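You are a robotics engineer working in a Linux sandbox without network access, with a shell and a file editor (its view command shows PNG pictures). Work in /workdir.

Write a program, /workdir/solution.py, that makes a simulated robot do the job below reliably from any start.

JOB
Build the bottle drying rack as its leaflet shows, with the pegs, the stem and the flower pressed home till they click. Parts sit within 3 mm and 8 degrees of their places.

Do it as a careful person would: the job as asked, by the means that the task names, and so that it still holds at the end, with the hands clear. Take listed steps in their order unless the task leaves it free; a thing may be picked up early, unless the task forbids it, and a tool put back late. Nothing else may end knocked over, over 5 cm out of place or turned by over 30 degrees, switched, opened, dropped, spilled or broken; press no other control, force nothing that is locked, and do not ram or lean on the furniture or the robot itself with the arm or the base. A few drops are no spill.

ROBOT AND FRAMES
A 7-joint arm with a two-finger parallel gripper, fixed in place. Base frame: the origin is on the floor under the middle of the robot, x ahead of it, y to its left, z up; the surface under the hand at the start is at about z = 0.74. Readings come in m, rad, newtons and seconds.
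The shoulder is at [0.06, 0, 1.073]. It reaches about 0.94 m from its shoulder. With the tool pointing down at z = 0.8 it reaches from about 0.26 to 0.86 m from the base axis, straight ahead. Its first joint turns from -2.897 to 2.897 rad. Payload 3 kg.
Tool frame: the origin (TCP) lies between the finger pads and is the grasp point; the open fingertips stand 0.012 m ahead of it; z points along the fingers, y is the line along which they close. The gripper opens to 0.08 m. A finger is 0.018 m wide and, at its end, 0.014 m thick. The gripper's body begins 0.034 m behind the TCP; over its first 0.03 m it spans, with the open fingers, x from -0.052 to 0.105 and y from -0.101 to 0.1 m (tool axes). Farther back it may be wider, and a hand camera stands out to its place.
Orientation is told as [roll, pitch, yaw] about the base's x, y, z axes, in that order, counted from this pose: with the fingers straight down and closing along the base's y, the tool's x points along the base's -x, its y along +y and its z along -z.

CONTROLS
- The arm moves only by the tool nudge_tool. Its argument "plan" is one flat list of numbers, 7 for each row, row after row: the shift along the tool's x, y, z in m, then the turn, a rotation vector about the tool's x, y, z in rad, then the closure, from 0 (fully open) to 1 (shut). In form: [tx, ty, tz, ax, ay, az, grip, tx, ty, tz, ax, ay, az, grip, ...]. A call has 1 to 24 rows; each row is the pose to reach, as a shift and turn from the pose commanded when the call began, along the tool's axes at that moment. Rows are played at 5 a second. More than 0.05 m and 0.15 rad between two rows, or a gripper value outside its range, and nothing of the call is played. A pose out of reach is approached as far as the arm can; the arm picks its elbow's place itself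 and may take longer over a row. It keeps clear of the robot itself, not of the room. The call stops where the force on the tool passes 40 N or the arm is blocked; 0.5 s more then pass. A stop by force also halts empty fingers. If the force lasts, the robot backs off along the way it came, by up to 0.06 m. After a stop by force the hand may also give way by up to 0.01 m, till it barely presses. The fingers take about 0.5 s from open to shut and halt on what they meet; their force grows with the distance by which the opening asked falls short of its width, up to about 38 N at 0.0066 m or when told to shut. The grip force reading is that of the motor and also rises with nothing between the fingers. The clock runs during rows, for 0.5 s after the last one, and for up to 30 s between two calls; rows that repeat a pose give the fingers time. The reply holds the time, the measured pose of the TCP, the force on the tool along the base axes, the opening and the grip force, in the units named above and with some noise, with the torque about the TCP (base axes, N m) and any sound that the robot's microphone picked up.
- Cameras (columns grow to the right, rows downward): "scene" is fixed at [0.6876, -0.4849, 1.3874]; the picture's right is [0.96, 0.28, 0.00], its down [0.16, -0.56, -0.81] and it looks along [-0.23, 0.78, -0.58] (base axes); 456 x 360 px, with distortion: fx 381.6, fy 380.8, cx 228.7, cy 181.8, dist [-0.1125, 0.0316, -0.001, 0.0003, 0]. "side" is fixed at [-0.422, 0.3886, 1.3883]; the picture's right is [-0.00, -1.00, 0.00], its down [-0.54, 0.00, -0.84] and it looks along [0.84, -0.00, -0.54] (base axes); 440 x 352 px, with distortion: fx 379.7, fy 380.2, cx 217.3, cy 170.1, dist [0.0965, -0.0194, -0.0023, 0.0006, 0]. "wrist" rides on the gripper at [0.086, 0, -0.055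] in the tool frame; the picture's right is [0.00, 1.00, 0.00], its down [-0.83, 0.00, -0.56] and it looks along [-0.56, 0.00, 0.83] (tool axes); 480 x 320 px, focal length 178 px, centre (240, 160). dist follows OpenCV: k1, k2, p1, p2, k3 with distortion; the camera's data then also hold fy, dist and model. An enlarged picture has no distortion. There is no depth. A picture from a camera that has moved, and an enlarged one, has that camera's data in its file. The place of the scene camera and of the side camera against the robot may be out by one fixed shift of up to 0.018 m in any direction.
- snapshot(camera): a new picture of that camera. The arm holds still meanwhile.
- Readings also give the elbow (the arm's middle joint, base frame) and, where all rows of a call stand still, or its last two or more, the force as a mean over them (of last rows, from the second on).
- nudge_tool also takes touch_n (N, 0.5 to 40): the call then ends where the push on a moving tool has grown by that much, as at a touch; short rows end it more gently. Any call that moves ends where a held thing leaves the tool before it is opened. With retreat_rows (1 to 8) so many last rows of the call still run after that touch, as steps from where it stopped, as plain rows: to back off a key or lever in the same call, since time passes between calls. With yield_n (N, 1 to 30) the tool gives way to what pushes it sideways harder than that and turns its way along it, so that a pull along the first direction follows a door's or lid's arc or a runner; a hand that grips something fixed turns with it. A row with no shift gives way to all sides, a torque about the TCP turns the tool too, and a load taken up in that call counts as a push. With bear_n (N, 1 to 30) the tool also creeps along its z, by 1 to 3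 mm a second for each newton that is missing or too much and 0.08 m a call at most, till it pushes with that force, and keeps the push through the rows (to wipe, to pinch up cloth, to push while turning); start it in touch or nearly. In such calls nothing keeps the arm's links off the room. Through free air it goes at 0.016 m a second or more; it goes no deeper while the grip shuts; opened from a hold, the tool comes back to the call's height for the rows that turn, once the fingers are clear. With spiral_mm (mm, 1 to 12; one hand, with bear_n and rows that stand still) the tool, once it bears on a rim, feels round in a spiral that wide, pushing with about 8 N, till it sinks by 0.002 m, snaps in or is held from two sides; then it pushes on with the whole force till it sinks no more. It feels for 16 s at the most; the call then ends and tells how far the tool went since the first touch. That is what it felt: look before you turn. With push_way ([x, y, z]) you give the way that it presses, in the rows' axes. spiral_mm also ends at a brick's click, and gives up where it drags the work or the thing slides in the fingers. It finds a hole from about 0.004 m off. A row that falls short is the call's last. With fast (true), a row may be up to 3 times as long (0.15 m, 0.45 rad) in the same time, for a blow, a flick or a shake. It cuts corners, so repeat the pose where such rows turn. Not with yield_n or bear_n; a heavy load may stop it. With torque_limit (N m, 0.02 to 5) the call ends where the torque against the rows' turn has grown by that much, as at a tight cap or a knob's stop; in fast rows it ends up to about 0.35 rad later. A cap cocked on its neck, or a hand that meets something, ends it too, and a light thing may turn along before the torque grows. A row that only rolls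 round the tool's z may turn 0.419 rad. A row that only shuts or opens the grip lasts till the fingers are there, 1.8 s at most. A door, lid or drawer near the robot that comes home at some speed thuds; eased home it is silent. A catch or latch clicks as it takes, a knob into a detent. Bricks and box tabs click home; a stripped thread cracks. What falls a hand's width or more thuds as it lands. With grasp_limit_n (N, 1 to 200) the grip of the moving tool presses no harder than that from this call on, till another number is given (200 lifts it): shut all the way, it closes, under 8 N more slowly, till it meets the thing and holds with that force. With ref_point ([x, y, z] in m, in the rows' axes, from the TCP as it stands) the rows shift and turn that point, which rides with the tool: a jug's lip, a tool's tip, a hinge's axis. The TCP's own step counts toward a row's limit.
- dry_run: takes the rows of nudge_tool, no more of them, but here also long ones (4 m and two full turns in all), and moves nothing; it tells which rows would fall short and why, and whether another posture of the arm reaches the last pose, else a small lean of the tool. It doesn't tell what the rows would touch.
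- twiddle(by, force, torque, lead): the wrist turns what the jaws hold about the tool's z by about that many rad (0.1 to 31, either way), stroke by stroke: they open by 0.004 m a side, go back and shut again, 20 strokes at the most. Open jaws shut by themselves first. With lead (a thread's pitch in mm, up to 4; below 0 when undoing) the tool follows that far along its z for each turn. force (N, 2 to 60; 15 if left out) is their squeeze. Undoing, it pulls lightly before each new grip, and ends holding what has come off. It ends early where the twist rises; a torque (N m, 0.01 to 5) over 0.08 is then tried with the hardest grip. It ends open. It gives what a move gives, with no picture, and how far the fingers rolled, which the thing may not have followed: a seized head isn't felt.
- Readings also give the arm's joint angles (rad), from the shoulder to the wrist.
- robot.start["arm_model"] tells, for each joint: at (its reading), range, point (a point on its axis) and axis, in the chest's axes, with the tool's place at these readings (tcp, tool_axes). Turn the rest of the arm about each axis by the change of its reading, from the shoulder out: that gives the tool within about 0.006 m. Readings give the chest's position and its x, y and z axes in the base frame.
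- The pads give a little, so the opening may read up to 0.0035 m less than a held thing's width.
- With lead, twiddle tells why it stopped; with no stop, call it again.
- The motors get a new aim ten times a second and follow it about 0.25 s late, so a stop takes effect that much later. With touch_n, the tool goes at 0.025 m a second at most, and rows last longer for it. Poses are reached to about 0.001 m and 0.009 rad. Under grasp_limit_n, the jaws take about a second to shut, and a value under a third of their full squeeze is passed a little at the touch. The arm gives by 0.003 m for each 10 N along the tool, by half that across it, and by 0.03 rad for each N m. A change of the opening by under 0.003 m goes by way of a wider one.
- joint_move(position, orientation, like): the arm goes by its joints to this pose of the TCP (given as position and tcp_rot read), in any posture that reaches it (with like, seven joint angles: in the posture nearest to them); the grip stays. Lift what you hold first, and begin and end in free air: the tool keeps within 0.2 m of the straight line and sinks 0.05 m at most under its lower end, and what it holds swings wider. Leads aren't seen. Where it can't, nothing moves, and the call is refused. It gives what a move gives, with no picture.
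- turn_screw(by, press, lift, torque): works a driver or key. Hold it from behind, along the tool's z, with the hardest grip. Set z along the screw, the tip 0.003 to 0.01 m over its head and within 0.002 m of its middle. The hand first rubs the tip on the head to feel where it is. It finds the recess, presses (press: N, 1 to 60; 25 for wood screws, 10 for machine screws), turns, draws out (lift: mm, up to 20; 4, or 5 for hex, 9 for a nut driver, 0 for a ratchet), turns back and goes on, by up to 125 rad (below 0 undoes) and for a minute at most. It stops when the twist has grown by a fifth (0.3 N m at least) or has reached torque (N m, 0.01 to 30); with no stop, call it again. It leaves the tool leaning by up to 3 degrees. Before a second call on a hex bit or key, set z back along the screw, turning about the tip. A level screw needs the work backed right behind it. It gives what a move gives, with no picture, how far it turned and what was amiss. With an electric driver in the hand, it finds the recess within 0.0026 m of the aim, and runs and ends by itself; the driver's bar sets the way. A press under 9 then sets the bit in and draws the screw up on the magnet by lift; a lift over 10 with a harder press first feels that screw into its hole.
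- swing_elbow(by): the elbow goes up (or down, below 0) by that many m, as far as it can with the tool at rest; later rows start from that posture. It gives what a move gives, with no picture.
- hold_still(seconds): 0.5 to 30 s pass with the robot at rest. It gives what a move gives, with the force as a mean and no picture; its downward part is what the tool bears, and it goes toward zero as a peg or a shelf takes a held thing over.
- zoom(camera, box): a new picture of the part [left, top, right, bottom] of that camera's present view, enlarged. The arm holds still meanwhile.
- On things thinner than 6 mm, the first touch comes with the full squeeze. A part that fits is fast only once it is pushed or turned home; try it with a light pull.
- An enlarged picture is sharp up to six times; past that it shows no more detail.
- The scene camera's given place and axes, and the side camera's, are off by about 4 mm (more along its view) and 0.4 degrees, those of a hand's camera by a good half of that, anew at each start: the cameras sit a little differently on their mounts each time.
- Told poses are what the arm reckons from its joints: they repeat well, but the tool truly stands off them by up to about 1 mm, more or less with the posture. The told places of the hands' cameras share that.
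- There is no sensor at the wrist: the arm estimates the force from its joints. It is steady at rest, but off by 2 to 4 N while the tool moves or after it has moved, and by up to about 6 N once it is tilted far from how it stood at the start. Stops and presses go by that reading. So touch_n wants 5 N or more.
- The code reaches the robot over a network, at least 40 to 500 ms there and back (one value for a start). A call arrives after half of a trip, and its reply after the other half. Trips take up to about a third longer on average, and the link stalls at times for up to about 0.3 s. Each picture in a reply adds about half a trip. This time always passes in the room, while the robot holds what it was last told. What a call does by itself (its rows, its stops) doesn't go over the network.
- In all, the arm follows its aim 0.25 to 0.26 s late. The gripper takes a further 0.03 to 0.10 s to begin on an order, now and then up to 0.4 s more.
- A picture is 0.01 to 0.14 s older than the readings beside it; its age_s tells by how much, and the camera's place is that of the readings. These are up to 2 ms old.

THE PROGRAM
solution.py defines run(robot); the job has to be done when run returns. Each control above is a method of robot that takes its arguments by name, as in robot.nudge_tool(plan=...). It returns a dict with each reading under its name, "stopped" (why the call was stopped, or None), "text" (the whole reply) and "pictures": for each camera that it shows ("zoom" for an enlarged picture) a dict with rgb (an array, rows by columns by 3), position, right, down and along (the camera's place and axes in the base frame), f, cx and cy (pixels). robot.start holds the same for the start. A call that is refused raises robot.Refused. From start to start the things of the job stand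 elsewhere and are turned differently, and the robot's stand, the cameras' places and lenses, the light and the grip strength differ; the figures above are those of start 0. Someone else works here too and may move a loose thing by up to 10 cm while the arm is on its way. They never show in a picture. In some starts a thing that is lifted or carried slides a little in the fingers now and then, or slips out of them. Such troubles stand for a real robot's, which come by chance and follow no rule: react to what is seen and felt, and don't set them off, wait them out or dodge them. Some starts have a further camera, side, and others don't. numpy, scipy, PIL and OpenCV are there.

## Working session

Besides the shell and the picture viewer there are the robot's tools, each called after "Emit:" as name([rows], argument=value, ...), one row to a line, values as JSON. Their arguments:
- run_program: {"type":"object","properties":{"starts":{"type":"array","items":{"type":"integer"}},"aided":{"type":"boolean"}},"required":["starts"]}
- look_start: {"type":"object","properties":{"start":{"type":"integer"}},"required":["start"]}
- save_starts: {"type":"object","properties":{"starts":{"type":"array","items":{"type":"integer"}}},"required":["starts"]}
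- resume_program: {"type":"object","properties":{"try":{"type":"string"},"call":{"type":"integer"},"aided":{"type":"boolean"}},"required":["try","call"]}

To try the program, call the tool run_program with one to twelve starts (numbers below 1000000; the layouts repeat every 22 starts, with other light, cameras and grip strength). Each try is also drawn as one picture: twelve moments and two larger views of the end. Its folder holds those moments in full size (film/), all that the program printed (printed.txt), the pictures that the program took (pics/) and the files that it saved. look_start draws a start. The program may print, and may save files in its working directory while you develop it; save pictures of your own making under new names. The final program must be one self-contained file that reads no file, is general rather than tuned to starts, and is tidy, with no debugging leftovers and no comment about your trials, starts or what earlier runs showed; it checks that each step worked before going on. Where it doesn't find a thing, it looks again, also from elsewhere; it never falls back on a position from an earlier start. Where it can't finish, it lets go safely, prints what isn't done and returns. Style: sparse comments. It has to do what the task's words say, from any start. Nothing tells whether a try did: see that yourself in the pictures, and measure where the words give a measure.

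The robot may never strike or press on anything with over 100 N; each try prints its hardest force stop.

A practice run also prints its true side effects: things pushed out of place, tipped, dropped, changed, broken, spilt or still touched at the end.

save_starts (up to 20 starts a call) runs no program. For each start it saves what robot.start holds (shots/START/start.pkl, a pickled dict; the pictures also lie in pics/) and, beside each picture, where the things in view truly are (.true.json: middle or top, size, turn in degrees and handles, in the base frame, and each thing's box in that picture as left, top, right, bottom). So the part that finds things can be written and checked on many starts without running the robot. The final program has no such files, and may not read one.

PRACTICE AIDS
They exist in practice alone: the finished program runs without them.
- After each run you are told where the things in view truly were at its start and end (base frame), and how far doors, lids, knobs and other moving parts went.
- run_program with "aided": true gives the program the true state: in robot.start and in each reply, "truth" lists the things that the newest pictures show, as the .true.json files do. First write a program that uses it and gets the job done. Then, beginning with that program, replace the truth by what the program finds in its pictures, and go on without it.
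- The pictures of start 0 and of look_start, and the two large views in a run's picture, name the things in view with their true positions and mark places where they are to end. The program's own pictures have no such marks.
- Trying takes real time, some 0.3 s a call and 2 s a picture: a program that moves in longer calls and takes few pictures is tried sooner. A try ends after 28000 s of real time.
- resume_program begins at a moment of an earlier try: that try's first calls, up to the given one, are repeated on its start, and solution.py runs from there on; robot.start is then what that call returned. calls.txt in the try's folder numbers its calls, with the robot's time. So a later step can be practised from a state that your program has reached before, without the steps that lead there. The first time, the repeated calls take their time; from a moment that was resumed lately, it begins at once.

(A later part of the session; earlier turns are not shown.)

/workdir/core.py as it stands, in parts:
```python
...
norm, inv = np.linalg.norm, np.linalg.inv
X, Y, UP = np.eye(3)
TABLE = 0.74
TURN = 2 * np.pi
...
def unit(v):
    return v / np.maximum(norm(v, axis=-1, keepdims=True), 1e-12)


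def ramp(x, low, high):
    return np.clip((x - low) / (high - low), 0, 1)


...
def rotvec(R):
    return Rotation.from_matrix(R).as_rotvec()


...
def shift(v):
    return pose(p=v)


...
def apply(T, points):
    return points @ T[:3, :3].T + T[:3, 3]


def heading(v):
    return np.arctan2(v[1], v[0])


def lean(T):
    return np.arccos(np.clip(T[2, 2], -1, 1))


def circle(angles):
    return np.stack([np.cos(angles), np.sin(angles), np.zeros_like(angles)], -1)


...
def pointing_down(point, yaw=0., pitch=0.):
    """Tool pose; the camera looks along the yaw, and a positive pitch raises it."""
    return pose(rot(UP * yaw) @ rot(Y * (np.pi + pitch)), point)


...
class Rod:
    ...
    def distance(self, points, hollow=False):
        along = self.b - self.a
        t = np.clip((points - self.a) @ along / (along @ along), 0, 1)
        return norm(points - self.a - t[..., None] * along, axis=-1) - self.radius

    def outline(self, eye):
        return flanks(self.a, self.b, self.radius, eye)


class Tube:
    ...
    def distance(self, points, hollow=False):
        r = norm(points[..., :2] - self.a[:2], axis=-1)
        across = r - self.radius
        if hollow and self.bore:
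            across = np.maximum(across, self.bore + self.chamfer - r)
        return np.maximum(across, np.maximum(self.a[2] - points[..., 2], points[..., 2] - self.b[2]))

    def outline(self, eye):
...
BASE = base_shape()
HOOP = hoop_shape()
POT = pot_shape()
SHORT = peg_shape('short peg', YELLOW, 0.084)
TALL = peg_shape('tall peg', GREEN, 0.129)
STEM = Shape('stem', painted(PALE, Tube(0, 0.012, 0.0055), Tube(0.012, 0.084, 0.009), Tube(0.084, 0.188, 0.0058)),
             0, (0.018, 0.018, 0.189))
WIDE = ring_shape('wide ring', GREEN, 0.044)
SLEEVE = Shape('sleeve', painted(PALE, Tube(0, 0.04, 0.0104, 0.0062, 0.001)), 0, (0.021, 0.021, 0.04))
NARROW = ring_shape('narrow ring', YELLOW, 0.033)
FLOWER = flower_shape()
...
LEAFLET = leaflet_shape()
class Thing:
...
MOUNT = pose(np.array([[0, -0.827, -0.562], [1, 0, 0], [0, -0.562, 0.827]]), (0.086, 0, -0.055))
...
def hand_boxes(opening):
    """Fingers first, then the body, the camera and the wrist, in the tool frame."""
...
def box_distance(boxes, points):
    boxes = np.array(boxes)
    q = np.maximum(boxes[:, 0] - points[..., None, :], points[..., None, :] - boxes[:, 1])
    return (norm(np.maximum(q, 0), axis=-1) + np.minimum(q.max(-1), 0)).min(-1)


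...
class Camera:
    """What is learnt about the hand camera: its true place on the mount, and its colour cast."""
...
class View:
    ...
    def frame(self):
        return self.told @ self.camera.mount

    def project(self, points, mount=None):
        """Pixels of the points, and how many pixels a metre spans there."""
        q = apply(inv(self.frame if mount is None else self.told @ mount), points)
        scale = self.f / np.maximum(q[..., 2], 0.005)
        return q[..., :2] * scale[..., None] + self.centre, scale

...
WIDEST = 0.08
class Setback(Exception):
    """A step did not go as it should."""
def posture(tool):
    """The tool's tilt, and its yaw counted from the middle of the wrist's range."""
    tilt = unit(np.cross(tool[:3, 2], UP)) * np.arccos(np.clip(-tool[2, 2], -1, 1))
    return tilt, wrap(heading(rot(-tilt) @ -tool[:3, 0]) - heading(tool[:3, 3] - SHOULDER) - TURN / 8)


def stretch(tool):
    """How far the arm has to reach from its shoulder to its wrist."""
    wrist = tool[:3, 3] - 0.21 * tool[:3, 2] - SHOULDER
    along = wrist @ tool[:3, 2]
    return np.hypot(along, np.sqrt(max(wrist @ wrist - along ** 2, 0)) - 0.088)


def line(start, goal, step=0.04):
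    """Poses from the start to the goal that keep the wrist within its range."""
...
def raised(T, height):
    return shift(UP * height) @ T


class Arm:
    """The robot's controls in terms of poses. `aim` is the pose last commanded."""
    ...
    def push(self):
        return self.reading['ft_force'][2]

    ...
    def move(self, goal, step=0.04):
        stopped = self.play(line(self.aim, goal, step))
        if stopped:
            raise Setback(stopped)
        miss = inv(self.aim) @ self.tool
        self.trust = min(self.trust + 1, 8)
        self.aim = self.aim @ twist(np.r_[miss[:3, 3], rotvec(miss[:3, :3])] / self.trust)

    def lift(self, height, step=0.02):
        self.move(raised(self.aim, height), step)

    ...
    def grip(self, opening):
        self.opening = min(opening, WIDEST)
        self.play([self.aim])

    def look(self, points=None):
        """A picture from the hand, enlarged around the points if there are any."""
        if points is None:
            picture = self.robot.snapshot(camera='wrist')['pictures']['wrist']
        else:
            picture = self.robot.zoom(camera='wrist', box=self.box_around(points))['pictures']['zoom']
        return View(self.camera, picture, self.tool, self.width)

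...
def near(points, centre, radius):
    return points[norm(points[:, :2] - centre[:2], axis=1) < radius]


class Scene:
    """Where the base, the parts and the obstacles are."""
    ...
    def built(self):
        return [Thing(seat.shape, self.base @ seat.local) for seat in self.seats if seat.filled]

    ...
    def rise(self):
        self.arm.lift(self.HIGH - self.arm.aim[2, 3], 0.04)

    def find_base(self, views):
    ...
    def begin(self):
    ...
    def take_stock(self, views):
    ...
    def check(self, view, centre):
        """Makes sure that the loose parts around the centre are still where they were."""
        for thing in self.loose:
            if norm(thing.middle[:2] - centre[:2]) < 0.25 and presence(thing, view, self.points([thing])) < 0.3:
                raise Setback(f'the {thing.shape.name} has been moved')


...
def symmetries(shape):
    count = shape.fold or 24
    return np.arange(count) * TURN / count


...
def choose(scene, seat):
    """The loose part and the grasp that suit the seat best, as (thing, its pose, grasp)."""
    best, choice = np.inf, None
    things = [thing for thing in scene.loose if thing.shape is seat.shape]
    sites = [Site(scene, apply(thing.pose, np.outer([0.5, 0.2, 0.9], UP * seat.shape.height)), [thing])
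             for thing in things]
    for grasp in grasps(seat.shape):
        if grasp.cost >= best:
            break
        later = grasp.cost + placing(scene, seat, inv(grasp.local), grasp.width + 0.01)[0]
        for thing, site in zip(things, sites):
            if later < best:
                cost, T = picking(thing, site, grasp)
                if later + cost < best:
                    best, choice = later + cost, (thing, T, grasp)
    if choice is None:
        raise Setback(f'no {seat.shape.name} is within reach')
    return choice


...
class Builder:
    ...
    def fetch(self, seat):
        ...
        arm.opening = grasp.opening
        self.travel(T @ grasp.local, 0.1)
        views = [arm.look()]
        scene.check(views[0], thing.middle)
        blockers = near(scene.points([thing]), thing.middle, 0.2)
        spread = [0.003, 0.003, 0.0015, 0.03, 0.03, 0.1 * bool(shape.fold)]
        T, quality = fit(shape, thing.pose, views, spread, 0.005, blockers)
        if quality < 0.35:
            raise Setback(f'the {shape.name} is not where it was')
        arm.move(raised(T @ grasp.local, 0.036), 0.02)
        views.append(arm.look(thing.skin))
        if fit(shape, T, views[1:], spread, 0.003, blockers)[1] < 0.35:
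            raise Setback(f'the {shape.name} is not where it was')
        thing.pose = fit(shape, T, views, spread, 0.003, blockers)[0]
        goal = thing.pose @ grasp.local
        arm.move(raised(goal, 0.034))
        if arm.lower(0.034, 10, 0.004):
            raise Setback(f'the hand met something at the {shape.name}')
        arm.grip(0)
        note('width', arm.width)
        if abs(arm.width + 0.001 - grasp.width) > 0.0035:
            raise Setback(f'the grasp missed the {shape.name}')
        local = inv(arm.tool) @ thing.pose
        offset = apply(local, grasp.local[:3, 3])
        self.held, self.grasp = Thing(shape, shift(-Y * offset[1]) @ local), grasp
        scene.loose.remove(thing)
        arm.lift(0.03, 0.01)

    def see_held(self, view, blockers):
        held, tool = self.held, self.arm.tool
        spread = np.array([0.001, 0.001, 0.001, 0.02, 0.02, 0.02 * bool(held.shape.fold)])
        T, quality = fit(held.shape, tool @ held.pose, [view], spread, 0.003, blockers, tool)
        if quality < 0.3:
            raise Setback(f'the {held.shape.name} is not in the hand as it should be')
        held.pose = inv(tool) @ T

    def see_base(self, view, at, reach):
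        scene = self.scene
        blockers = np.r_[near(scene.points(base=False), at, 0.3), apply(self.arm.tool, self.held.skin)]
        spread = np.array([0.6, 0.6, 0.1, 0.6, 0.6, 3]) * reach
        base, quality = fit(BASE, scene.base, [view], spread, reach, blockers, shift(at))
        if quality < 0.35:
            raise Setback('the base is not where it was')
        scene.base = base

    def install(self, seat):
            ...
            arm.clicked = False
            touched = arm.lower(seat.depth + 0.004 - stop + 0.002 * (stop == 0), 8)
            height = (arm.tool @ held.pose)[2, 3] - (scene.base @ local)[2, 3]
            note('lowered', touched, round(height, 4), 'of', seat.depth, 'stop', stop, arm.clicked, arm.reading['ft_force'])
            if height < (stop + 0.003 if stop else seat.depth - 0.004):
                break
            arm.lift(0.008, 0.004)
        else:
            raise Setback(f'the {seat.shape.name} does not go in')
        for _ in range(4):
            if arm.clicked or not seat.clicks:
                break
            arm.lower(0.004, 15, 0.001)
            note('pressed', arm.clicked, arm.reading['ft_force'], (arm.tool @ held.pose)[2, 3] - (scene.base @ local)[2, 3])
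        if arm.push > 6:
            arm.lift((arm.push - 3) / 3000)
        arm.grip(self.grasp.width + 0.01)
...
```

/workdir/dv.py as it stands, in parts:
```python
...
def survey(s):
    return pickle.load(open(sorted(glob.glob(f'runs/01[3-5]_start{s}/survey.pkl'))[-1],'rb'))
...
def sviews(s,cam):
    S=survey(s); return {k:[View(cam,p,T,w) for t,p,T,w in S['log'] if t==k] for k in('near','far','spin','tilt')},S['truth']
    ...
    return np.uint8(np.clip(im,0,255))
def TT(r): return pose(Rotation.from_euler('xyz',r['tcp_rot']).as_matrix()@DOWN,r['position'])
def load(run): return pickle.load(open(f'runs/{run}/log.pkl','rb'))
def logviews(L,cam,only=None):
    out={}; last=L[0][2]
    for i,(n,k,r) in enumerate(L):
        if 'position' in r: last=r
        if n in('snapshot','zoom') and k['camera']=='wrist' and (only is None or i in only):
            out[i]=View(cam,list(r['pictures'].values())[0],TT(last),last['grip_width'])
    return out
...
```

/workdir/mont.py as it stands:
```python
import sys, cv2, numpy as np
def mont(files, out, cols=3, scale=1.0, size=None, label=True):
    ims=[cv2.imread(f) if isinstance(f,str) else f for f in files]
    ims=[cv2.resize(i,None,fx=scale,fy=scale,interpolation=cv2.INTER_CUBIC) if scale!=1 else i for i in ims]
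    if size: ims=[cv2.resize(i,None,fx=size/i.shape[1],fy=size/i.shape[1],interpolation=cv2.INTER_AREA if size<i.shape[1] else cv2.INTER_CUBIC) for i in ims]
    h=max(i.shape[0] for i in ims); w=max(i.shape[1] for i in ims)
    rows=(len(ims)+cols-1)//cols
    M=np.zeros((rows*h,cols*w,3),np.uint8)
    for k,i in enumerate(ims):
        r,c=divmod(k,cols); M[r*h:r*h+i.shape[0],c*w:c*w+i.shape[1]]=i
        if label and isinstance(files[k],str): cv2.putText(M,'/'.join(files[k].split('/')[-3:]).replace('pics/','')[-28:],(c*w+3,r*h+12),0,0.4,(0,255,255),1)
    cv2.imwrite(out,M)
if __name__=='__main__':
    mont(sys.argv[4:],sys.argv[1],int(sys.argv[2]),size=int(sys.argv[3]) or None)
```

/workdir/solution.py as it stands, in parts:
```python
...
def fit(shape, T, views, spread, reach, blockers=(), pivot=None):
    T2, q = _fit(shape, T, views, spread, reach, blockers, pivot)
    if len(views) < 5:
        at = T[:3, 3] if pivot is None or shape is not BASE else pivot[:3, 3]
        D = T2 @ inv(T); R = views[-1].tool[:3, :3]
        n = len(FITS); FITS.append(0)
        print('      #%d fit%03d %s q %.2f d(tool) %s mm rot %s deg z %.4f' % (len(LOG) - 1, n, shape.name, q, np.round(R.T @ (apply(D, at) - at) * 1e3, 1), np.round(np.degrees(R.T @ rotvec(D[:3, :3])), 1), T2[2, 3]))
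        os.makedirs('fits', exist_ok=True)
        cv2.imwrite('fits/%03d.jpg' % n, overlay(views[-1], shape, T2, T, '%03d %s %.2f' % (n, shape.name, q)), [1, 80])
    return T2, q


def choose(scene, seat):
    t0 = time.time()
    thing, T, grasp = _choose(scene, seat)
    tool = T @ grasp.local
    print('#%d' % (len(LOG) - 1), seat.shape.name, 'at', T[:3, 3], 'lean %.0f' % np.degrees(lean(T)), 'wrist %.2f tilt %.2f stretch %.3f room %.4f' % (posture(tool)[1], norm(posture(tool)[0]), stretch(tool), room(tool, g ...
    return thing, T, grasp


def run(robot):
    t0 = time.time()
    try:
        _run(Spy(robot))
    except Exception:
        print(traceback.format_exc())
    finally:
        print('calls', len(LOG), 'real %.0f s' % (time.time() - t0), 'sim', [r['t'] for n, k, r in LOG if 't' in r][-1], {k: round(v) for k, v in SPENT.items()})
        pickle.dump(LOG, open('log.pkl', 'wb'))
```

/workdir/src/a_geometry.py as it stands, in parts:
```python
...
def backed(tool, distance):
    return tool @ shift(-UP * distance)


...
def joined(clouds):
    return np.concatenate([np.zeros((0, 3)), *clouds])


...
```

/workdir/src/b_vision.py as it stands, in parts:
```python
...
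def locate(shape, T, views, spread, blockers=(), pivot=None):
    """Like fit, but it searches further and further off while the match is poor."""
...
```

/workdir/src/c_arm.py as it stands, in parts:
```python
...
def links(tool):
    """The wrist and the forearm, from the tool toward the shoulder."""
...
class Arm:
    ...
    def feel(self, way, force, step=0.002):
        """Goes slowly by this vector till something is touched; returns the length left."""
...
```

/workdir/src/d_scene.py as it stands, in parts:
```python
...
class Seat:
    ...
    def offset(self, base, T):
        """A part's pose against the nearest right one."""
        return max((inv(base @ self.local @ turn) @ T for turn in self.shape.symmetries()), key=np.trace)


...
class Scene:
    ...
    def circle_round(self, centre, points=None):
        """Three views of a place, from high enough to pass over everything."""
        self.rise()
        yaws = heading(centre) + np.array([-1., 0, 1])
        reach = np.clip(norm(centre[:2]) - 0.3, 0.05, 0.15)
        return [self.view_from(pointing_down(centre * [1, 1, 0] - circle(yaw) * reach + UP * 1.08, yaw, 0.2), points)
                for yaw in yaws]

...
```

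```bash
cd /workdir && cat > src/e_plan.py <<'E'


# ---------------------------------------------------------------- planning

# Where each part can be taken: point, yaw of the tool, width, slack at each finger, cost.
HOLDS = {
    HOOP: [((0, 0, 0.073), TURN / 4, 0.008, 0.009, 0), ((0, 0, 0.052), 0, 0.074, 0.003, 0.8),
           ((0, 0.033, 0.05), 0, 0.008, 0.007, 0.9), ((0, -0.033, 0.05), 0, 0.008, 0.007, 0.9)],
    POT: [((0, 0, 0.066), 0, 0.054, 0.012, 0), ((0, 0, 0.075), 0, 0.054, 0.012, 0.1)],
    SHORT: [((0, 0, 0.065), 0, 0.0124, 0.009, 0), ((0, 0, 0.048), 0, 0.0124, 0.007, 0.15)],
    TALL: [((0, 0, 0.11), 0, 0.0124, 0.009, 0), ((0, 0, 0.085), 0, 0.0124, 0.007, 0.15)],
    STEM: [((0, 0, 0.174), 0, 0.0116, 0.009, 0), ((0, 0, 0.148), 0, 0.0116, 0.007, 0.15),
           ((0, 0, 0.11), 0, 0.0116, 0.007, 0.2)],
    WIDE: [((0, 0, 0.029), 0, 0.025, 0.006, 0), ((0.031, 0.031, 0.036), TURN / 8, 0.007, 0.009, 2)],
    SLEEVE: [((0, 0, 0.034), 0, 0.021, 0.008, 0), ((0, 0, 0.026), 0, 0.021, 0.008, 0.15)],
    NARROW: [((0, 0, 0.029), 0, 0.025, 0.005, 0)],
    FLOWER: [((0, 0, 0.016), TURN / 4, 0.04, 0.009, 0), ((0, 0, 0.016), -TURN / 4, 0.04, 0.009, 0)]}
APPROACH = 0.034


class Grasp:
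    """The tool's pose in a part's frame. A lying part is taken with the pads' corners, by the tool standing off."""

    def __init__(self, shape, hold, pitch, standoff):
        self.point, yaw, self.width, slack, cost = hold
        self.point = np.array(self.point)
        self.local = pointing_down(self.point + circle(yaw) * np.sign(pitch) * standoff, yaw, pitch)
        self.opening, self.loosened = min(self.width + 2 * slack, WIDEST), min(self.width + 0.01, WIDEST)
        own = apply(inv(self.local), shape.skin)
        self.fits = (box_distance(hand_boxes(self.opening), own).min() > 0.001
                     and box_distance(hand_boxes(self.width + 0.006), own).min() > -0.0005)
        self.cost = cost + 0.6 * min(abs(pitch), 0.8) ** 2 + 0.1 * abs(pitch) + 30 * standoff


@functools.cache
def grasps(shape):
    tilts = ([(pitch, 0) for pitch in (0.15, 0.3, 0.42, 0.55, 0.68)]
             + list(itertools.product((0.8, 0.95, 1.1, 1.25), (0, 0.007, 0.01, 0.0125))))
    options = [Grasp(shape, hold, sign * pitch, standoff) for hold in HOLDS[shape]
               for sign, (pitch, standoff) in [(1, (0, 0)), *itertools.product((1, -1), tilts)]]
    return sorted((grasp for grasp in options if grasp.fits), key=lambda grasp: grasp.cost)


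def lowest(tool, boxes):
    return apply(tool, joined(map(corners, boxes)))[:, 2].min()


def room(tool, opening, points):
    """The gaps around the fingers, and around the rest of the hand and the wrist."""
    boxes, rods = hand_boxes(opening), links(tool)
    q = apply(inv(tool), points)
    q = q[(abs(q - [0.03, 0, -0.06]) < [0.12, 0.14, 0.13]).all(1)]
    bottom = min(min(rod.a[2], rod.b[2]) - rod.radius for rod in rods)
    high = points[points[:, 2] > bottom - 0.04]
    floor = min(bottom, lowest(tool, boxes[6:])) - TABLE - 0.004
    return (box_distance(boxes[:6], q).min(initial=1),
            min(box_distance(boxes[6:], q).min(initial=floor), *[rod.distance(high).min(initial=1) for rod in rods]))


class Site:
    """The surroundings of a place where the hand has to work while it sees a target."""

    def __init__(self, scene, target, but=(), floor=TABLE):
        self.target, self.floor, self.shunned = target, floor, scene.shunned
        self.points = near(scene.points(but), target[0], 0.4)
        self.doubt = near(scene.doubt, target[0], 0.3)
        self.screens = near(scene.points(but, base=False), target[0], 0.16)

    def cost(self, tool, opening, lift):
        tilt, yaw = posture(tool)
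        if abs(yaw) > 2.65 or norm(tilt) > 1.3 or lowest(tool, hand_boxes(opening)[:6]) < self.floor:
            return np.inf
        reach = max(stretch(tool), stretch(raised(tool, 0.12)))
        if reach > 0.71:
            return np.inf
        gaps = [room(T, opening, self.points) for T in [tool, backed(tool, APPROACH)][:1 + (norm(tilt) > 0.35)]]
        gap = (np.array(gaps) * [2.5, 1]).min()
        if gap < 0.001:
            return np.inf
        eye = (raised(tool, lift) @ MOUNT)[:3, 3]
        blind = np.mean([Rod(eye, point, 0.004).distance(self.screens).min(initial=1) < 0 for point in self.target])
        walls = (box_distance(hand_boxes(opening), apply(inv(tool), self.doubt)) < 0.018).sum()
        tried = sum(np.exp(-norm((tool - T)[:3] * [1.5, 1.5, 1.5, 25]) ** 2) for T in self.shunned)
        return (np.exp(-gap / 0.008) + 0.3 * blind + 0.5 * walls / (walls + 5) + 0.001 * walls + tried
                + 0.1 * ramp(abs(yaw), 2.2, 2.65) + 0.2 * ramp(reach, 0.68, 0.71)
                + 0.5 * ramp(norm(tilt), 0.7, 1.3) + 0.01 * abs(yaw + TURN / 8))


def picking(thing, site, grasp):
    """The best of the part's equal turns to take it in, as (cost, pose)."""
    return min(((site.cost(T @ grasp.local, grasp.opening, APPROACH), T)
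                for T in thing.pose @ np.array(thing.shape.symmetries())), key=lambda option: option[0])


def fall(seat, held):
    """How far above its seat a part has to be let go, so that the stem stays clear of the hand."""
    axis = np.linspace(-UP * 0.05, UP * (seat.depth - 0.004), 40)
    for height in np.arange(0, seat.depth - 0.012, 0.002) if seat.on_stem else []:
        if box_distance(hand_boxes(0.03)[6:], apply(held, axis - UP * height)).min() > 0.009:
            return height
    return max(seat.depth - 0.012, 0) * seat.on_stem


def placing(scene, seat, held, opening):
    """The best turn to put a part in its seat in, as (cost, pose in the base's frame)."""
    home = scene.base @ seat.local
    site = Site(scene, apply(home, circle(np.arange(6) * TURN / 6) * 0.008 + UP * seat.depth))
    if seat.on_stem:
        site.points, site.screens = (points[norm(points[:, :2] - home[:2, 3], axis=1) > 0.011]
                                     for points in (site.points, site.screens))
    height = fall(seat, held)
    return min(((site.cost(raised(home @ turn, height) @ inv(held), opening, seat.depth + 0.012 - height),
                 seat.local @ turn) for turn in seat.shape.symmetries()), key=lambda option: option[0])


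def pick_site(scene, thing):
    target = apply(thing.pose, np.outer([0.5, 0.2, 0.9], UP * thing.shape.height))
    return Site(scene, target, [thing], max(thing.skin[:, 2].min() - 0.001, TABLE))


def choose(scene, seat, things, later):
    """The part and the grasp that suit the seat best, as (thing, its pose, grasp); later(grasp) adds its cost."""
    best, choice = np.inf, None
    sites = [pick_site(scene, thing) for thing in things]
    for grasp in grasps(seat.shape):
        if grasp.cost >= best:
            break
        for thing, site in zip(things, sites):
            cost, T = picking(thing, site, grasp)
            if cost + grasp.cost < best:
                cost += grasp.cost + later(grasp)
                if cost < best:
                    best, choice = cost, (thing, T, grasp)
    return choice


def headroom(scene, start, goal, opening, held):
    """The least height at which the hand and its load get from over the start to over the goal."""
    points = np.r_[scene.points(), scene.doubt]
    height = max(start[2, 3], goal[2, 3])

    def blocked(tool, around):
        if held:
            skin, load = held.shape.skin, tool @ held.pose
            gap = box_distance([[skin.min(0), skin.max(0)]], apply(inv(load), around)).min(initial=1)
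            if min(gap, apply(load, skin)[:, 2].min() - TABLE - 0.015) < 0.016:
                return True
        return min(room(tool, opening, around)) < 0.016

    for tool in [start] + line(start, goal, 0.02):
        around = near(points, tool[:3, 3], 0.4)
        while height < Scene.HIGH + 0.1 and blocked(raised(tool, height - tool[2, 3]), around):
            height += 0.008
    return height
E
cat > src/f_task.py <<'E'


# ---------------------------------------------------------------- task

def askew(offset, shape):
    """Whether a part's pose against its seat is too far off."""
    turn = abs(heading(offset[:3, 0])) * bool(shape.fold)
    return norm(offset[:3, 3]) > 0.004 or lean(offset) > 0.08 or turn > 0.1


class Builder:
    """`held` is the part in the fingers, with its pose in the tool frame."""

    def __init__(self, robot):
        self.arm = Arm(robot)
        self.scene = Scene(self.arm)
        self.held = self.grasp = self.origin = None
        self.pads = 0.

    def travel(self, goal):
        """Goes over everything to the goal."""
        arm = self.arm
        height = headroom(self.scene, arm.aim, goal, max(arm.width, arm.opening), self.held)
        arm.move(*[raised(T, height - T[2, 3]) for T in (arm.aim, goal)], goal)

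    def pick(self, seat):
        """Fallen parts go first, since they may lie in the way."""
        scene = self.scene
        things = [thing for thing in scene.loose if thing.shape is seat.shape]
        later = functools.cache(lambda grasp: placing(scene, seat, inv(grasp.local), grasp.loosened)[0])
        choice = (choose(scene, seat, [thing for thing in things if lean(thing.pose) > 0.5], later)
                  or choose(scene, seat, things, later))
        if not choice:
            raise Setback(f'no {seat.shape.name} is within reach')
        self.take(*choice)
        self.arm.lift(0.03, 0.01)

    def take(self, thing, T, grasp):
        arm, scene, shape = self.arm, self.scene, thing.shape
        thing.pose = T
        blockers = near(scene.points([thing]), thing.middle, 0.2)

        def tool_at(distance):
            return backed(thing.pose @ grasp.local @ shift(-Y * self.pads), distance)

        def see(views):
            spread = [0.002, 0.002, 0.0015, 0.03, 0.03, 0.06 * bool(shape.fold)]
            found, quality = locate(shape, thing.pose, views, spread, blockers, thing.pose)
            if quality < 0.45 or norm(apply(found, grasp.point) - apply(T, grasp.point)) > 0.02:
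                raise Setback(f'the {shape.name} is not where it was')
            thing.pose = found

        arm.opening = grasp.opening
        self.travel(raised(tool_at(APPROACH), 0.06))
        first = arm.look()
        scene.check(first, thing.middle)
        see([first])
        arm.move(tool_at(APPROACH + 0.002), step=0.02)
        second = arm.look(thing.skin)
        see([second])
        see([first, second])
        arm.move(tool_at(APPROACH))
        scene.shunned.append(tool_at(0))
        left = arm.feel(arm.aim[:3, 2] * APPROACH, 10, 0.004)
        low = lowest(tool_at(0), hand_boxes(grasp.opening)) < thing.skin[:, 2].min() + 0.003
        if left > 0.005 * low:
            raise Setback(f'the hand met something at the {shape.name}')
        if low and not left and lean(thing.pose) > 0.5:
            arm.feel(-UP * 0.006, 6, 0.001)
        arm.grip(0)
        if abs(arm.width + 0.001 - grasp.width) > 0.0035:
            raise Setback(f'the grasp missed the {shape.name}')
        scene.shunned.pop()
        scene.loose.remove(thing)
        local = inv(arm.tool) @ thing.pose
        self.held = Thing(shape, shift(Y * (self.pads - apply(local, grasp.point)[1])) @ local)
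        self.grasp, self.origin = grasp, thing.pose

    def see_held(self, view, blockers=()):
        held, tool = self.held, self.arm.tool
        T, quality = locate(held.shape, tool @ held.pose, [view], [0.001] * 3 + [0.025] * 3, blockers, tool)
        if quality < 0.4:
            raise Setback(f'the {held.shape.name} is not in the hand as it should be')
        held.pose = inv(tool) @ T
        self.pads += 0.3 * (np.clip(apply(held.pose, self.grasp.point)[1], -0.002, 0.002) - self.pads)

    def blockers(self, at):
        load = [apply(self.arm.tool, self.held.skin)] if self.held else []
        return joined([near(self.scene.points(base=False), at, 0.3), *load])

    def see_base(self, view, at, reach):
        scene = self.scene
        spread = np.array([0.6, 0.6, 0.1, 0.4, 0.4, 3]) * reach
        base, quality = fit(BASE, scene.base, [view], spread, reach, self.blockers(at), shift(at))
        if quality < 0.4:
            raise Setback('the base is not where it was')
        scene.base = base

    def see_stem(self, view, top):
        scene = self.scene
        stem = next(thing for thing in scene.built() if thing.shape is STEM)
        blockers = self.blockers(top)
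        blockers = blockers[STEM.distance(apply(inv(stem.pose), blockers)) > 0.002]
        T, quality = fit(STEM, stem.pose, [view], np.array([0.001, 0.001, 0.0004, 0.002, 0.002, 0]), 0.002,
                         blockers, shift(top))
        if quality < 0.3:
            raise Setback('the stem is not where it was')
        scene.base = shift(apply(T @ inv(stem.pose), top) - top) @ scene.base

    def install(self, seat):
        arm, scene, held = self.arm, self.scene, self.held
        cost, local = placing(scene, seat, held.pose, self.grasp.loosened)
        if cost == np.inf:
            raise Setback(f'the {seat.shape.name} cannot be put in as it is held')

        def tool_at(height):
            return raised(scene.base @ local, height) @ inv(held.pose)

        def mouth():
            return apply(scene.base @ local, UP * seat.depth)

        self.travel(tool_at(seat.depth + 0.04))
        view = arm.look()
        self.see_base(view, mouth(), 0.004)
        self.see_held(view)
        gap, play = (0.022, 0.001) if seat.on_stem else (0.012, 0.002)
        for aside in play * np.array([0, 0, 1, -1, 2, -2]):
            arm.move(tool_at(seat.depth + gap), step=0.015)
            around = mouth() - UP * 0.02 * seat.on_stem + circle(np.arange(8) * TURN / 8) * 0.045
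            view = arm.look(np.r_[apply(arm.tool, held.skin), around])
            if seat.on_stem:
                self.see_stem(view, mouth())
            else:
                self.see_base(view, mouth(), 0.002)
            self.see_held(view, near(scene.points(base=False), mouth(), 0.15))
            arm.move(shift(unit(arm.aim[:3, 0] * [1, 1, 0]) * aside) @ tool_at(seat.depth + 0.004), step=0.01)
            if self.push_home(seat, (scene.base @ local)[2, 3]):
                return self.let_go()
            arm.lift(0.008, 0.004)
        raise Setback(f'the {seat.shape.name} does not go in')

    def push_home(self, seat, level):
        """Tells whether the part went in; level is the height of its foot when it is home."""
        arm = self.arm

        def height():
            return (arm.tool @ self.held.pose)[2, 3] - level

        arm.clicked = False
        arm.feel(-UP * (0.006 + min(seat.depth, 0.013)), 8)
        note('entered', round(height(), 4), 'of', round(seat.depth, 4), arm.clicked, arm.reading['ft_force'])
        if height() > seat.depth - 0.004:
            return False
        way = height() - fall(seat, self.held.pose)
        if way > 0.002 and not seat.clicks:
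            arm.feel(-UP * way, 8, 0.004 if seat.on_stem else 0.002)
            note('slid', round(height(), 4), arm.reading['ft_force'])
        for force in (18, 25, 30):
            if seat.clicks and not arm.clicked:
                arm.feel(-UP * (max(height(), 0) + force / 2500), force)
                note('pressed', round(height(), 4), arm.clicked, arm.reading['ft_force'])
        return arm.clicked or not seat.clicks or height() < 0.001

    def let_go(self):
        """A hoop is first left to settle between barely opened fingers, or it would tip."""
        arm, shape = self.arm, self.held.shape
        if arm.push > 6:
            arm.lift((arm.push - 3) / 3000)
        self.held = None
        if shape is HOOP:
            arm.grip(self.grasp.width + 0.002)
        arm.grip(self.grasp.loosened)
        clear = backed(arm.aim, 0.025)
        arm.move(clear, raised(clear, 0.025), step=0.015)

    def inspect(self, seat, views):
        """The pose of the part in its seat."""
        scene, home = self.scene, self.scene.base @ seat.local
        others = [thing for thing in scene.built() if norm(thing.pose - home) > 1e-6]
        blockers = joined(thing.skin for thing in others + scene.loose + [Thing(BASE, scene.base)])
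        spread = [0.001, 0.001, 0.0015, 0.05, 0.05, 0.05 * bool(seat.shape.fold)]
        T, quality = locate(seat.shape, home, views, spread, near(blockers, home[:3, 3], 0.2), home)
        note('inspected', seat.shape.name, round(quality, 2), six(seat.offset(scene.base, T)))
        return T if quality > 0.35 else None

    def straighten(self, seat, T):
        """Grips a part that stands askew in its seat and sets it right."""
        scene, thing = self.scene, Thing(seat.shape, T)
        scene.loose.append(thing)
        choice = choose(scene, seat, [thing], lambda grasp: 0)
        if not choice:
            raise Setback(f'the {seat.shape.name} cannot be reached in its seat')
        self.take(*choice)
        T = self.arm.tool @ self.held.pose
        self.arm.move(T @ inv(seat.offset(scene.base, T)) @ inv(self.held.pose))
        self.let_go()

    def confirm(self, seat):
        for _ in range(4):
            T = self.inspect(seat, [self.arm.look(apply(self.scene.base @ seat.local, seat.shape.skin))])
            if T is None or norm(self.scene.seat_gap(seat, T)) > 0.005:
                raise Setback(f'the {seat.shape.name} is not in its seat')
            if not askew(seat.offset(self.scene.base, T), seat.shape):
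                return
            self.straighten(seat, T)
        raise Setback(f'the {seat.shape.name} does not stay straight')

    def put_back(self):
        arm = self.arm
        self.travel(raised(self.origin, 0.035) @ inv(self.held.pose))
        arm.feel(-UP * 0.037, 7)
        self.let_go()

    def regroup(self, attempt):
        """Finds out afresh how things stand."""
        arm, scene = self.arm, self.scene
        if self.held and arm.width < self.grasp.width / 2:
            self.held = None
        if self.held and attempt % 3 == 0:
            self.put_back()
        if self.held:
            scene.find_base(scene.circle_round(scene.base[:3, 3]))
            return
        arm.grip(max(arm.opening, arm.width + 0.01))
        arm.move(backed(arm.aim, 0.02), step=0.01)
        scene.survey(0.12 * ((attempt - 1) % 3 * 2 % 3 - 1) * (attempt > 1))

    def fill(self, seat):
        for attempt in range(8):
            try:
                if attempt:
                    self.regroup(attempt)
                if not self.held:
                    self.pick(seat)
                self.install(seat)
                if not seat.clicks:
                    self.confirm(seat)
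                seat.filled = True
                return
            except Setback as setback:
                note('SETBACK', setback)
        raise Setback('no attempt is left')

    def build(self):
        self.scene.begin()
        for seat in self.scene.seats:
            self.fill(seat)
        self.scene.rise()


def run(robot):
    Builder(robot).build()
E
python3 - <<'E'
def sub(f,a,b,n=1):
    s=open(f).read(); assert s.count(a)>=1,(f,a); open(f,'w').write(s.replace(a,b) if n==0 else s.replace(a,b,n))
sub('/workdir/src/f_task.py','norm(self.scene.seat_gap(seat, T)) > 0.005','norm(seat.offset(self.scene.base, T)[:3, 3]) > 0.005')
E
cat > src/z_dev.py <<'E'


# ---- development logging (not part of the final program)
import pickle, time, os, traceback
np.set_printoptions(precision=4, suppress=True, linewidth=200)
_run, _fit, _choose, _headroom = run, fit, choose, headroom
LOG, FITS, SPENT, STATES = [], [], {}, {}
RESUME, ONLY, BASECALL, HOOK = None, None, 0, None
SHAPES = {s.name: s for s in (HOOP, POT, SHORT, TALL, STEM, WIDE, SLEEVE, NARROW, FLOWER)}
DETAIL = open('detail.txt', 'w')


def six(T):
    return np.r_[T[:3, 3] * 1e3, np.degrees(rotvec(T[:3, :3]))].round(1)


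def N():
    return BASECALL + len(LOG) - 1


def say(*words):
    print('#%d' % N(), *words, file=DETAIL, flush=True)


def note(*words):
    say('  ', *words)
    if words[0] == 'SETBACK':
        print('#%d' % N(), *words)


class Spy:
    def __init__(self, robot):
        self.robot, self.start, self.Refused = robot, robot.start, robot.Refused
        LOG.append(('start', {}, robot.start))

    def __getattr__(self, name):
        def call(**k):
            t0 = time.time()
            r = getattr(self.robot, name)(**k)
            SPENT[name] = SPENT.get(name, 0) + time.time() - t0
            LOG.append((name, k, r))
            if r.get('stopped') or r.get('heard'):
                say('     t=%s' % r.get('t'), name, (r.get('stopped') or '').replace('the force on the tool changed by as much as was asked', 'touch')[:90], '| heard', r.get('heard'), r.get('position'), r.get('ft_force'), r.get('grip_width'))
            return r
        return call


def overlay(view, shape, T, T0, text):
    z = 2
    im = cv2.resize(np.uint8(view.rgb[..., ::-1] * (.75 + .25 * view.clear[..., None])), None, fx=z, fy=z, interpolation=cv2.INTER_CUBIC)
    P = shape.outline(apply(inv(T), view.frame[:3, 3]))[0]
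    for u in view.project(apply(T, P))[0]:
        if abs(u).max() < 3000:
            cv2.circle(im, tuple(np.round((u + .5) * z - .5).astype(int).tolist()), 1, (255, 0, 0), -1)
    cv2.putText(im, text, (5, 40), 0, .7, (0, 0, 255), 2)
    return im


def fit(shape, T, views, spread, reach, blockers=(), pivot=None):
    T2, q = _fit(shape, T, views, spread, reach, blockers, pivot)
    if len(views) < 5:
        at = T[:3, 3] if pivot is None or shape not in (BASE, STEM) else pivot[:3, 3]
        D = T2 @ inv(T); R = views[-1].tool[:3, :3]
        n = len(FITS); FITS.append(0)
        say('     fit%03d %s q %.2f reach %.3f d(tool) %s mm rot %s deg z %.4f' % (n, shape.name, q, reach, np.round(R.T @ (apply(D, at) - at) * 1e3, 1), np.round(np.degrees(R.T @ rotvec(D[:3, :3])), 1), T2[2, 3]))
        os.makedirs('fits', exist_ok=True)
        cv2.imwrite('fits/%03d.jpg' % n, overlay(views[-1], shape, T2, T, '%03d %s %.2f' % (n, shape.name, q)), [1, 75])
    return T2, q


def choose(scene, seat, things, later):
    t0 = time.time()
    choice = _choose(scene, seat, things, later)
    if choice:
        thing, T, grasp = choice
        tool = T @ grasp.local
        say(seat.shape.name, 'at', T[:3, 3], 'lean %.0f' % np.degrees(lean(T)), 'wrist %.2f tilt %.2f stretch %.3f room %s grasp %s %.2f later %.2f' % (posture(tool)[1], norm(posture(tool)[0]), stretch(tool), np.round(room(tool, grasp.opening, scene.points([thing])), 4), grasp.point, grasp.cost, later(grasp)), '%.1fs' % (time.time() - t0))
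    return choice


def state(b):
    s, c = b.scene, b.arm.camera
    return copy.deepcopy(dict(cam=(c.f, c.size, c.mount, c.grey), base=s.base, leaflet=s.leaflet and s.leaflet.pose, doubt=s.doubt,
        loose=[(t.shape.name, t.pose) for t in s.loose], filled=[x.filled for x in s.seats], pads=b.pads, opening=b.arm.opening, aim=b.arm.aim,
        held=b.held and (b.held.shape.name, b.held.pose, b.grasp.local, b.origin)))


def restore(b, S):
    s, c = b.scene, b.arm.camera
    c.f, c.size, c.mount, c.grey = S['cam']
    s.base, s.doubt, b.pads, b.arm.opening, b.arm.aim = S['base'], S['doubt'], S['pads'], S['opening'], S['aim']
    s.leaflet = None if S['leaflet'] is None else Thing(LEAFLET, S['leaflet'])
    s.loose = [Thing(SHAPES[n], T) for n, T in S['loose']]
    for x, f in zip(s.seats, S['filled']):
        x.filled = f
    if S['held']:
        n, T, local, b.origin = S['held']
        b.held = Thing(SHAPES[n], T)
        b.grasp = min(grasps(SHAPES[n]), key=lambda g: norm(g.local - local))


def marking(name):
    inner = getattr(Builder, name)

    def outer(self, *a):
        STATES[N()] = (name, state(self))
        say('STATE', name, getattr(a[0], 'shape', LEAFLET).name if a else '')
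        pickle.dump(STATES, open('states.pkl', 'wb'))
        if HOOK:
            HOOK(self, name, *a)
        return inner(self, *a)
    setattr(Builder, name, outer)


for _name in ('pick', 'install', 'regroup'):
    marking(_name)


def run(robot):
    global BASECALL
    t0 = time.time()
    try:
        spy = Spy(robot)
        if RESUME:
            BASECALL = RESUME[1]
            name, S = pickle.load(open(f'/workdir/runs/{RESUME[0]}/states.pkl', 'rb'))[RESUME[1]]
            spy.start = dict(robot.start, pictures={'wrist': dict(f=1, rgb=np.zeros((2, 2, 3)))})
            b = Builder(spy)
            restore(b, S)
            if name == 'regroup':
                b.regroup(1)
        else:
            b = Builder(spy)
        if RESUME:
            b.scene.begin = lambda: None
        fill = b.fill
        b.fill = lambda seat: None if seat.filled or (ONLY and b.scene.seats.index(seat) not in ONLY) else fill(seat)
        b.build()
    except Exception:
        print(traceback.format_exc()[-600:])
    finally:
        print('calls', len(LOG), 'real %.0f s' % (time.time() - t0), 'sim', [r['t'] for n, k, r in LOG if 't' in r][-1], {k: round(v) for k, v in SPENT.items()})
        pickle.dump(LOG, open('log.pkl', 'wb'))
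E
cat > build.sh <<'E'
#!/bin/bash
cd /workdir; cat src/[a-f]_*.py > core.py
if [ "$1" = final ]; then cp core.py solution.py; elif [ "$1" = dev ]; then cat core.py src/z_dev.py > solution.py; echo -e "$2" >> solution.py; fi
python3 -m py_compile solution.py core.py
E
cat > show.sh <<'E'
#!/bin/bash
grep -v ' fit[0-9]* \|STATE' runs/$1/detail.txt | sed 's/nudge_tool stopped in row/row/' | cut -c1-${2:-170}
E
./build.sh dev; cat > t_plan2.py <<'E'
from dv import *
import sys,time
# planner on every layout from the truth; the stem and the leaflet come from the layouts' logs where known
for s in map(int,sys.argv[1:]):
    cam=Camera(dict(f=178,rgb=np.zeros((320,480,3)))); cam.mount,cam.grey,B=pickle.load(open('calib.pkl','rb'))[s]
    V,truth=sviews(s,cam); sc=Scene(None); sc.base=B; sc.find_fallen=lambda *a:print('  missing',a[0].name); sc.take_stock(V['near']+V['far'])
    out=[]
    for seat in sc.seats:
        t0=time.time()
        later=functools.cache(lambda g: placing(sc,seat,inv(g.local),g.loosened)[0])
        c=choose(sc,seat,[t for t in sc.loose if t.shape is seat.shape],later)
        if not c: out.append(seat.shape.name+' NONE'); sc.loose=[t for t in sc.loose if t.shape is not seat.shape]; seat.filled=True; continue
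        th,T,g=c; tool=T@g.local; cost=pick_site(sc,th).cost(tool,g.opening,.034)
        if cost+g.cost>0.15 or later(g)>.15 and seat.shape is not HOOP: out.append('%s r%.2f tilt%.2f st%.3f room%s g%.2f c%.2f l%.2f %.1fs'%(seat.shape.name,norm(T[:2,3]),norm(posture(tool)[0]),stretch(tool),np.round(room(tool,g.opening,sc.points([th])),3),g.cost,cost,later(g),time.time()-t0))
        sc.loose.remove(th); seat.filled=True
    print(s,*out,sep='\n   ')
E
time python3 t_plan2.py 7 0 1 2 3 4 5 6 8 9 10 11
```

```text
7
   pot NONE
   wide ring r0.85 tilt0.41 st0.674 room[0.048 0.013] g0.15 c0.20 l0.00 0.1s
   flower r0.90 tilt0.79 st0.710 room[1.    0.007] g0.67 c0.73 l0.20 0.3s
0
   pot r0.80 tilt0.02 st0.660 room[0.016 0.016] g0.00 c0.16 l0.02 0.5s
   short peg r0.70 tilt0.01 st0.550 room[0.053 0.013] g0.00 c0.21 l0.05 0.5s
   narrow ring r0.86 tilt0.42 st0.705 room[1.    0.045] g0.15 c0.20 l0.00 0.0s
1
   pot r0.74 tilt0.01 st0.611 room[0.044 0.021] g0.00 c0.41 l0.02 1.0s
   short peg r0.59 tilt0.15 st0.435 room[0.048 0.013] g0.03 c0.21 l0.05 0.5s
   narrow ring r0.64 tilt0.42 st0.543 room[0.068 0.021] g0.15 c0.09 l0.00 0.2s
2
   pot r0.85 tilt0.67 st0.674 room[0.071 0.002] g0.45 c0.86 l0.01 2.4s
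   short peg r0.68 tilt0.01 st0.605 room[0.048 0.021] g0.00 c0.26 l0.06 0.6s
3
   short peg r0.59 tilt0.01 st0.448 room[0.051 0.014] g0.00 c0.18 l0.05 0.4s
   wide ring r0.83 tilt0.48 st0.709 room[0.054 0.011] g0.24 c0.45 l0.00 0.1s
  missing flower
4
   pot r0.86 tilt0.28 st0.688 room[0.073 0.021] g0.08 c0.15 l0.00 0.5s
   short peg r0.68 tilt0.01 st0.548 room[0.051 0.015] g0.00 c0.16 l0.06 0.8s
   short peg r0.68 tilt0.01 st0.557 room[0.044 0.019] g0.00 c0.18 l0.05 0.4s
   flower NONE
5
   sleeve r0.86 tilt0.66 st0.692 room[0.074 0.016] g0.35 c0.24 l0.00 1.0s
6
   pot r0.74 tilt0.15 st0.610 room[0.039 0.026] g0.13 c0.05 l0.00 0.8s
8
   short peg r0.67 tilt0.01 st0.529 room[0.048 0.022] g0.00 c0.27 l0.05 0.4s
9
   short peg r0.69 tilt0.01 st0.545 room[0.051 0.016] g0.00 c0.16 l0.05 0.8s
   short peg r0.66 tilt0.15 st0.488 room[0.05  0.011] g0.03 c0.26 l0.05 0.6s
10
11
   pot r0.70 tilt0.26 st0.612 room[0.056 0.025] g0.08 c0.07 l0.01 0.7s
   short peg r0.56 tilt0.03 st0.431 room[0.052 0.013] g0.00 c0.21 l0.06 0.5s
real	3m52.286s
user	5m43.070s
sys	0m4.342s
```

```bash
cd /workdir && ./build.sh dev "ONLY=[0,1,2,12,13,14,15,16]"
```

```text
(no output)
```

Emit:
run_program(starts=[7,4], aided=true)

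```text
start 7: the program ran to its end; ended at 755 s after 375 calls; force stops 0; side effects: none; picture: runs/017_start7/film.png
truly, at the start (base frame, m): drying rack base middle [0.49, 0.403, 0.756], turned -125.0 degrees; plate hoop middle [0.113, 0.623, 0.782], turned -45.0 degrees; plate hoop middle [0.145, 0.591, 0.782], turned -45.0 degrees; plate hoop middle [0.177, 0.559, 0.782], turned -45.0 degrees; plate hoop middle [0.209, 0.528, 0.782], turned -45.0 degrees; plate hoop middle [0.241, 0.496, 0.782], turned -45.0 degrees; wide branch ring middle [0.415, 0.735, 0.757], turned 164.0 degrees; narrow branch ring middle [0.244, 0.778, 0.761], turned -59.0 degrees; spacer sleeve middle [0.282, 0.728, 0.764], turned 7.0 degrees; spoon pot middle [0.857, 0.307, 0.78], turned -135.0 degrees; short bottle peg middle [0.571, 0.138, 0.788], turned -46.0 degrees; short bottle peg middle [0.684, 0.024, 0.788], turned -46.0 degrees; short bottle peg middle [0.699, 0.151, 0.788], turned -46.0 degrees; tall bottle peg middle [0.627, 0.081, 0.811], turned -46.0 degrees; tall bottle peg middle [0.643, 0.208, 0.811], turned -46.0 degrees; tall bottle peg middle [0.755, 0.094, 0.811], turned -46.0 degrees
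truly, at the end (base frame, m): drying rack base middle [0.49, 0.403, 0.756], turned -125.0 degrees; plate hoop middle [0.113, 0.623, 0.782], turned -44.0 degrees; plate hoop middle [0.145, 0.591, 0.782], turned -44.0 degrees; plate hoop middle [0.494, 0.492, 0.797], turned 55.0 degrees; plate hoop middle [0.476, 0.468, 0.797], turned -125.0 degrees; plate hoop middle [0.459, 0.442, 0.797], turned 55.0 degrees; wide branch ring middle [0.593, 0.458, 0.862], turned 145.0 degrees; narrow branch ring middle [0.592, 0.458, 0.928], turned -36.0 degrees; spacer sleeve middle [0.593, 0.458, 0.891], turned -70.0 degrees; spoon pot middle [0.857, 0.307, 0.78], turned -135.0 degrees; short bottle peg middle [0.571, 0.138, 0.788], turned -46.0 degrees; short bottle peg middle [0.684, 0.024, 0.788], turned -46.0 degrees; short bottle peg middle [0.699, 0.151, 0.788], turned -46.0 degrees; tall bottle peg middle [0.627, 0.081, 0.811], turned -46.0 degrees; tall bottle peg middle [0.643, 0.208, 0.811], turned -46.0 degrees; tall bottle peg middle [0.755, 0.094, 0.811], turned -46.0 degrees
#185 SETBACK the stem is not where it was
#197 SETBACK the stem is not where it was
#209 SETBACK the stem is not where it was
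#247 SETBACK the grasp missed the flower
#279 SETBACK the grasp missed the flower
#311 SETBACK the grasp missed the flower
#343 SETBACK the grasp missed the flower
#375 SETBACK the grasp missed the flower
Traceback (most recent call last):
  File "solution.py", line 1507, in run
    b.build()
    ~~~~~~~^^
  File "solution.py", line 1364, in build
    self.fill(seat)
    ~~~~~~~~~^^^^^^
  File "solution.py", line 1506, in <lambda>
    b.fill = lambda seat: None if seat.filled or (ONLY and b.scene.seats.index(seat) not in ONLY) else fill(seat)
                                                                                                       ~~~~^^^^^^
  File "solution.py", line 1359, in fill
    raise Setback('no attempt is left')
<run_path>.Setback: no attempt is left

calls 376 real 1231 s sim 755.2 {'nudge_tool': 998, 'snapshot': 93, 'zoom': 34}

start 4: the program ran to its end; ended at 821 s after 440 calls; force stops 0; side effects: dr spacer is still touched; picture: runs/017_start4/film.png
truly, at the start (base frame, m): drying rack base middle [0.508, -0.161, 0.756], turned -86.0 degrees; plate hoop middle [0.371, 0.285, 0.782], turned -90.0 degrees; plate hoop middle [0.371, 0.24, 0.782], turned -90.0 degrees; plate hoop middle [0.371, 0.195, 0.782], turned -90.0 degrees; plate hoop middle [0.371, 0.15, 0.782], turned -90.0 degrees; plate hoop middle [0.37, 0.105, 0.782], turned -90.0 degrees; wide branch ring middle [0.697, 0.184, 0.757], turned 0.0 degrees; narrow branch ring middle [0.333, -0.168, 0.757], turned -3.0 degrees; spacer sleeve middle [0.513, 0.259, 0.764], turned -134.0 degrees; spoon pot middle [0.704, -0.487, 0.78], turned -110.0 degrees; short bottle peg middle [0.368, -0.405, 0.788], turned -90.0 degrees; short bottle peg middle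 [0.368, -0.565, 0.788], turned -90.0 degrees; short bottle peg middle [0.468, -0.485, 0.788], turned -90.0 degrees; tall bottle peg middle [0.368, -0.485, 0.811], turned -90.0 degrees; tall bottle peg middle [0.468, -0.405, 0.811], turned -90.0 degrees; tall bottle peg middle [0.468, -0.565, 0.811], turned -90.0 degrees
truly, at the end (base frame, m): drying rack base middle [0.509, -0.161, 0.756], turned -86.0 degrees; plate hoop middle [0.372, 0.283, 0.782], turned -90.0 degrees; plate hoop middle [0.371, 0.238, 0.782], turned -90.0 degrees; plate hoop middle [0.456, -0.088, 0.797], turned -86.0 degrees; plate hoop middle [0.458, -0.119, 0.797], turned -85.0 degrees; plate hoop middle [0.46, -0.151, 0.797], turned -86.0 degrees; wide branch ring middle [0.553, -0.052, 0.862], turned 94.0 degrees; narrow branch ring middle [0.333, -0.168, 0.757], turned -3.0 degrees; spacer sleeve middle [0.552, -0.051, 1.008], turned -66.0 degrees; spoon pot middle [0.704, -0.487, 0.78], turned -110.0 degrees; short bottle peg middle [0.368, -0.405, 0.788], turned -90.0 degrees; short bottle peg middle [0.368, -0.565, 0.788], turned -90.0 degrees; short bottle peg middle [0.468, -0.485, 0.788], turned -90.0 degrees; tall bottle peg middle [0.368, -0.485, 0.811], turned -90.0 degrees; tall bottle peg middle [0.468, -0.405, 0.811], turned -90.0 degrees; tall bottle peg middle [0.468, -0.565, 0.811], turned -90.0 degrees
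#78 SETBACK the hoop does not go in
#199 SETBACK stopped in row 9: the held thing left the tool; the commanded pose is now the measured one
#228 SETBACK no sleeve is within reach
#263 SETBACK the sleeve is not where it was
#293 SETBACK no sleeve is within reach
#344 SETBACK the base is not where it was
#354 SETBACK the base is not where it was
#389 SETBACK no sleeve is within reach
#440 SETBACK the base is not where it was
Traceback (most recent call last):
  File "solution.py", line 1507, in run
    b.build()
    ~~~~~~~^^
  File "solution.py", line 1364, in build
    self.fill(seat)
    ~~~~~~~~~^^^^^^
  File "solution.py", line 1506, in <lambda>
    b.fill = lambda seat: None if seat.filled or (ONLY and b.scene.seats.index(seat) not in ONLY) else fill(seat)
                                                                                                       ~~~~^^^^^^
  File "solution.py", line 1359, in fill
    raise Setback('no attempt is left')
<run_path>.Setback: no attempt is left

calls 441 real 1377 s sim 820.4 {'nudge_tool': 1067, 'snapshot': 93, 'zoom': 56}
```

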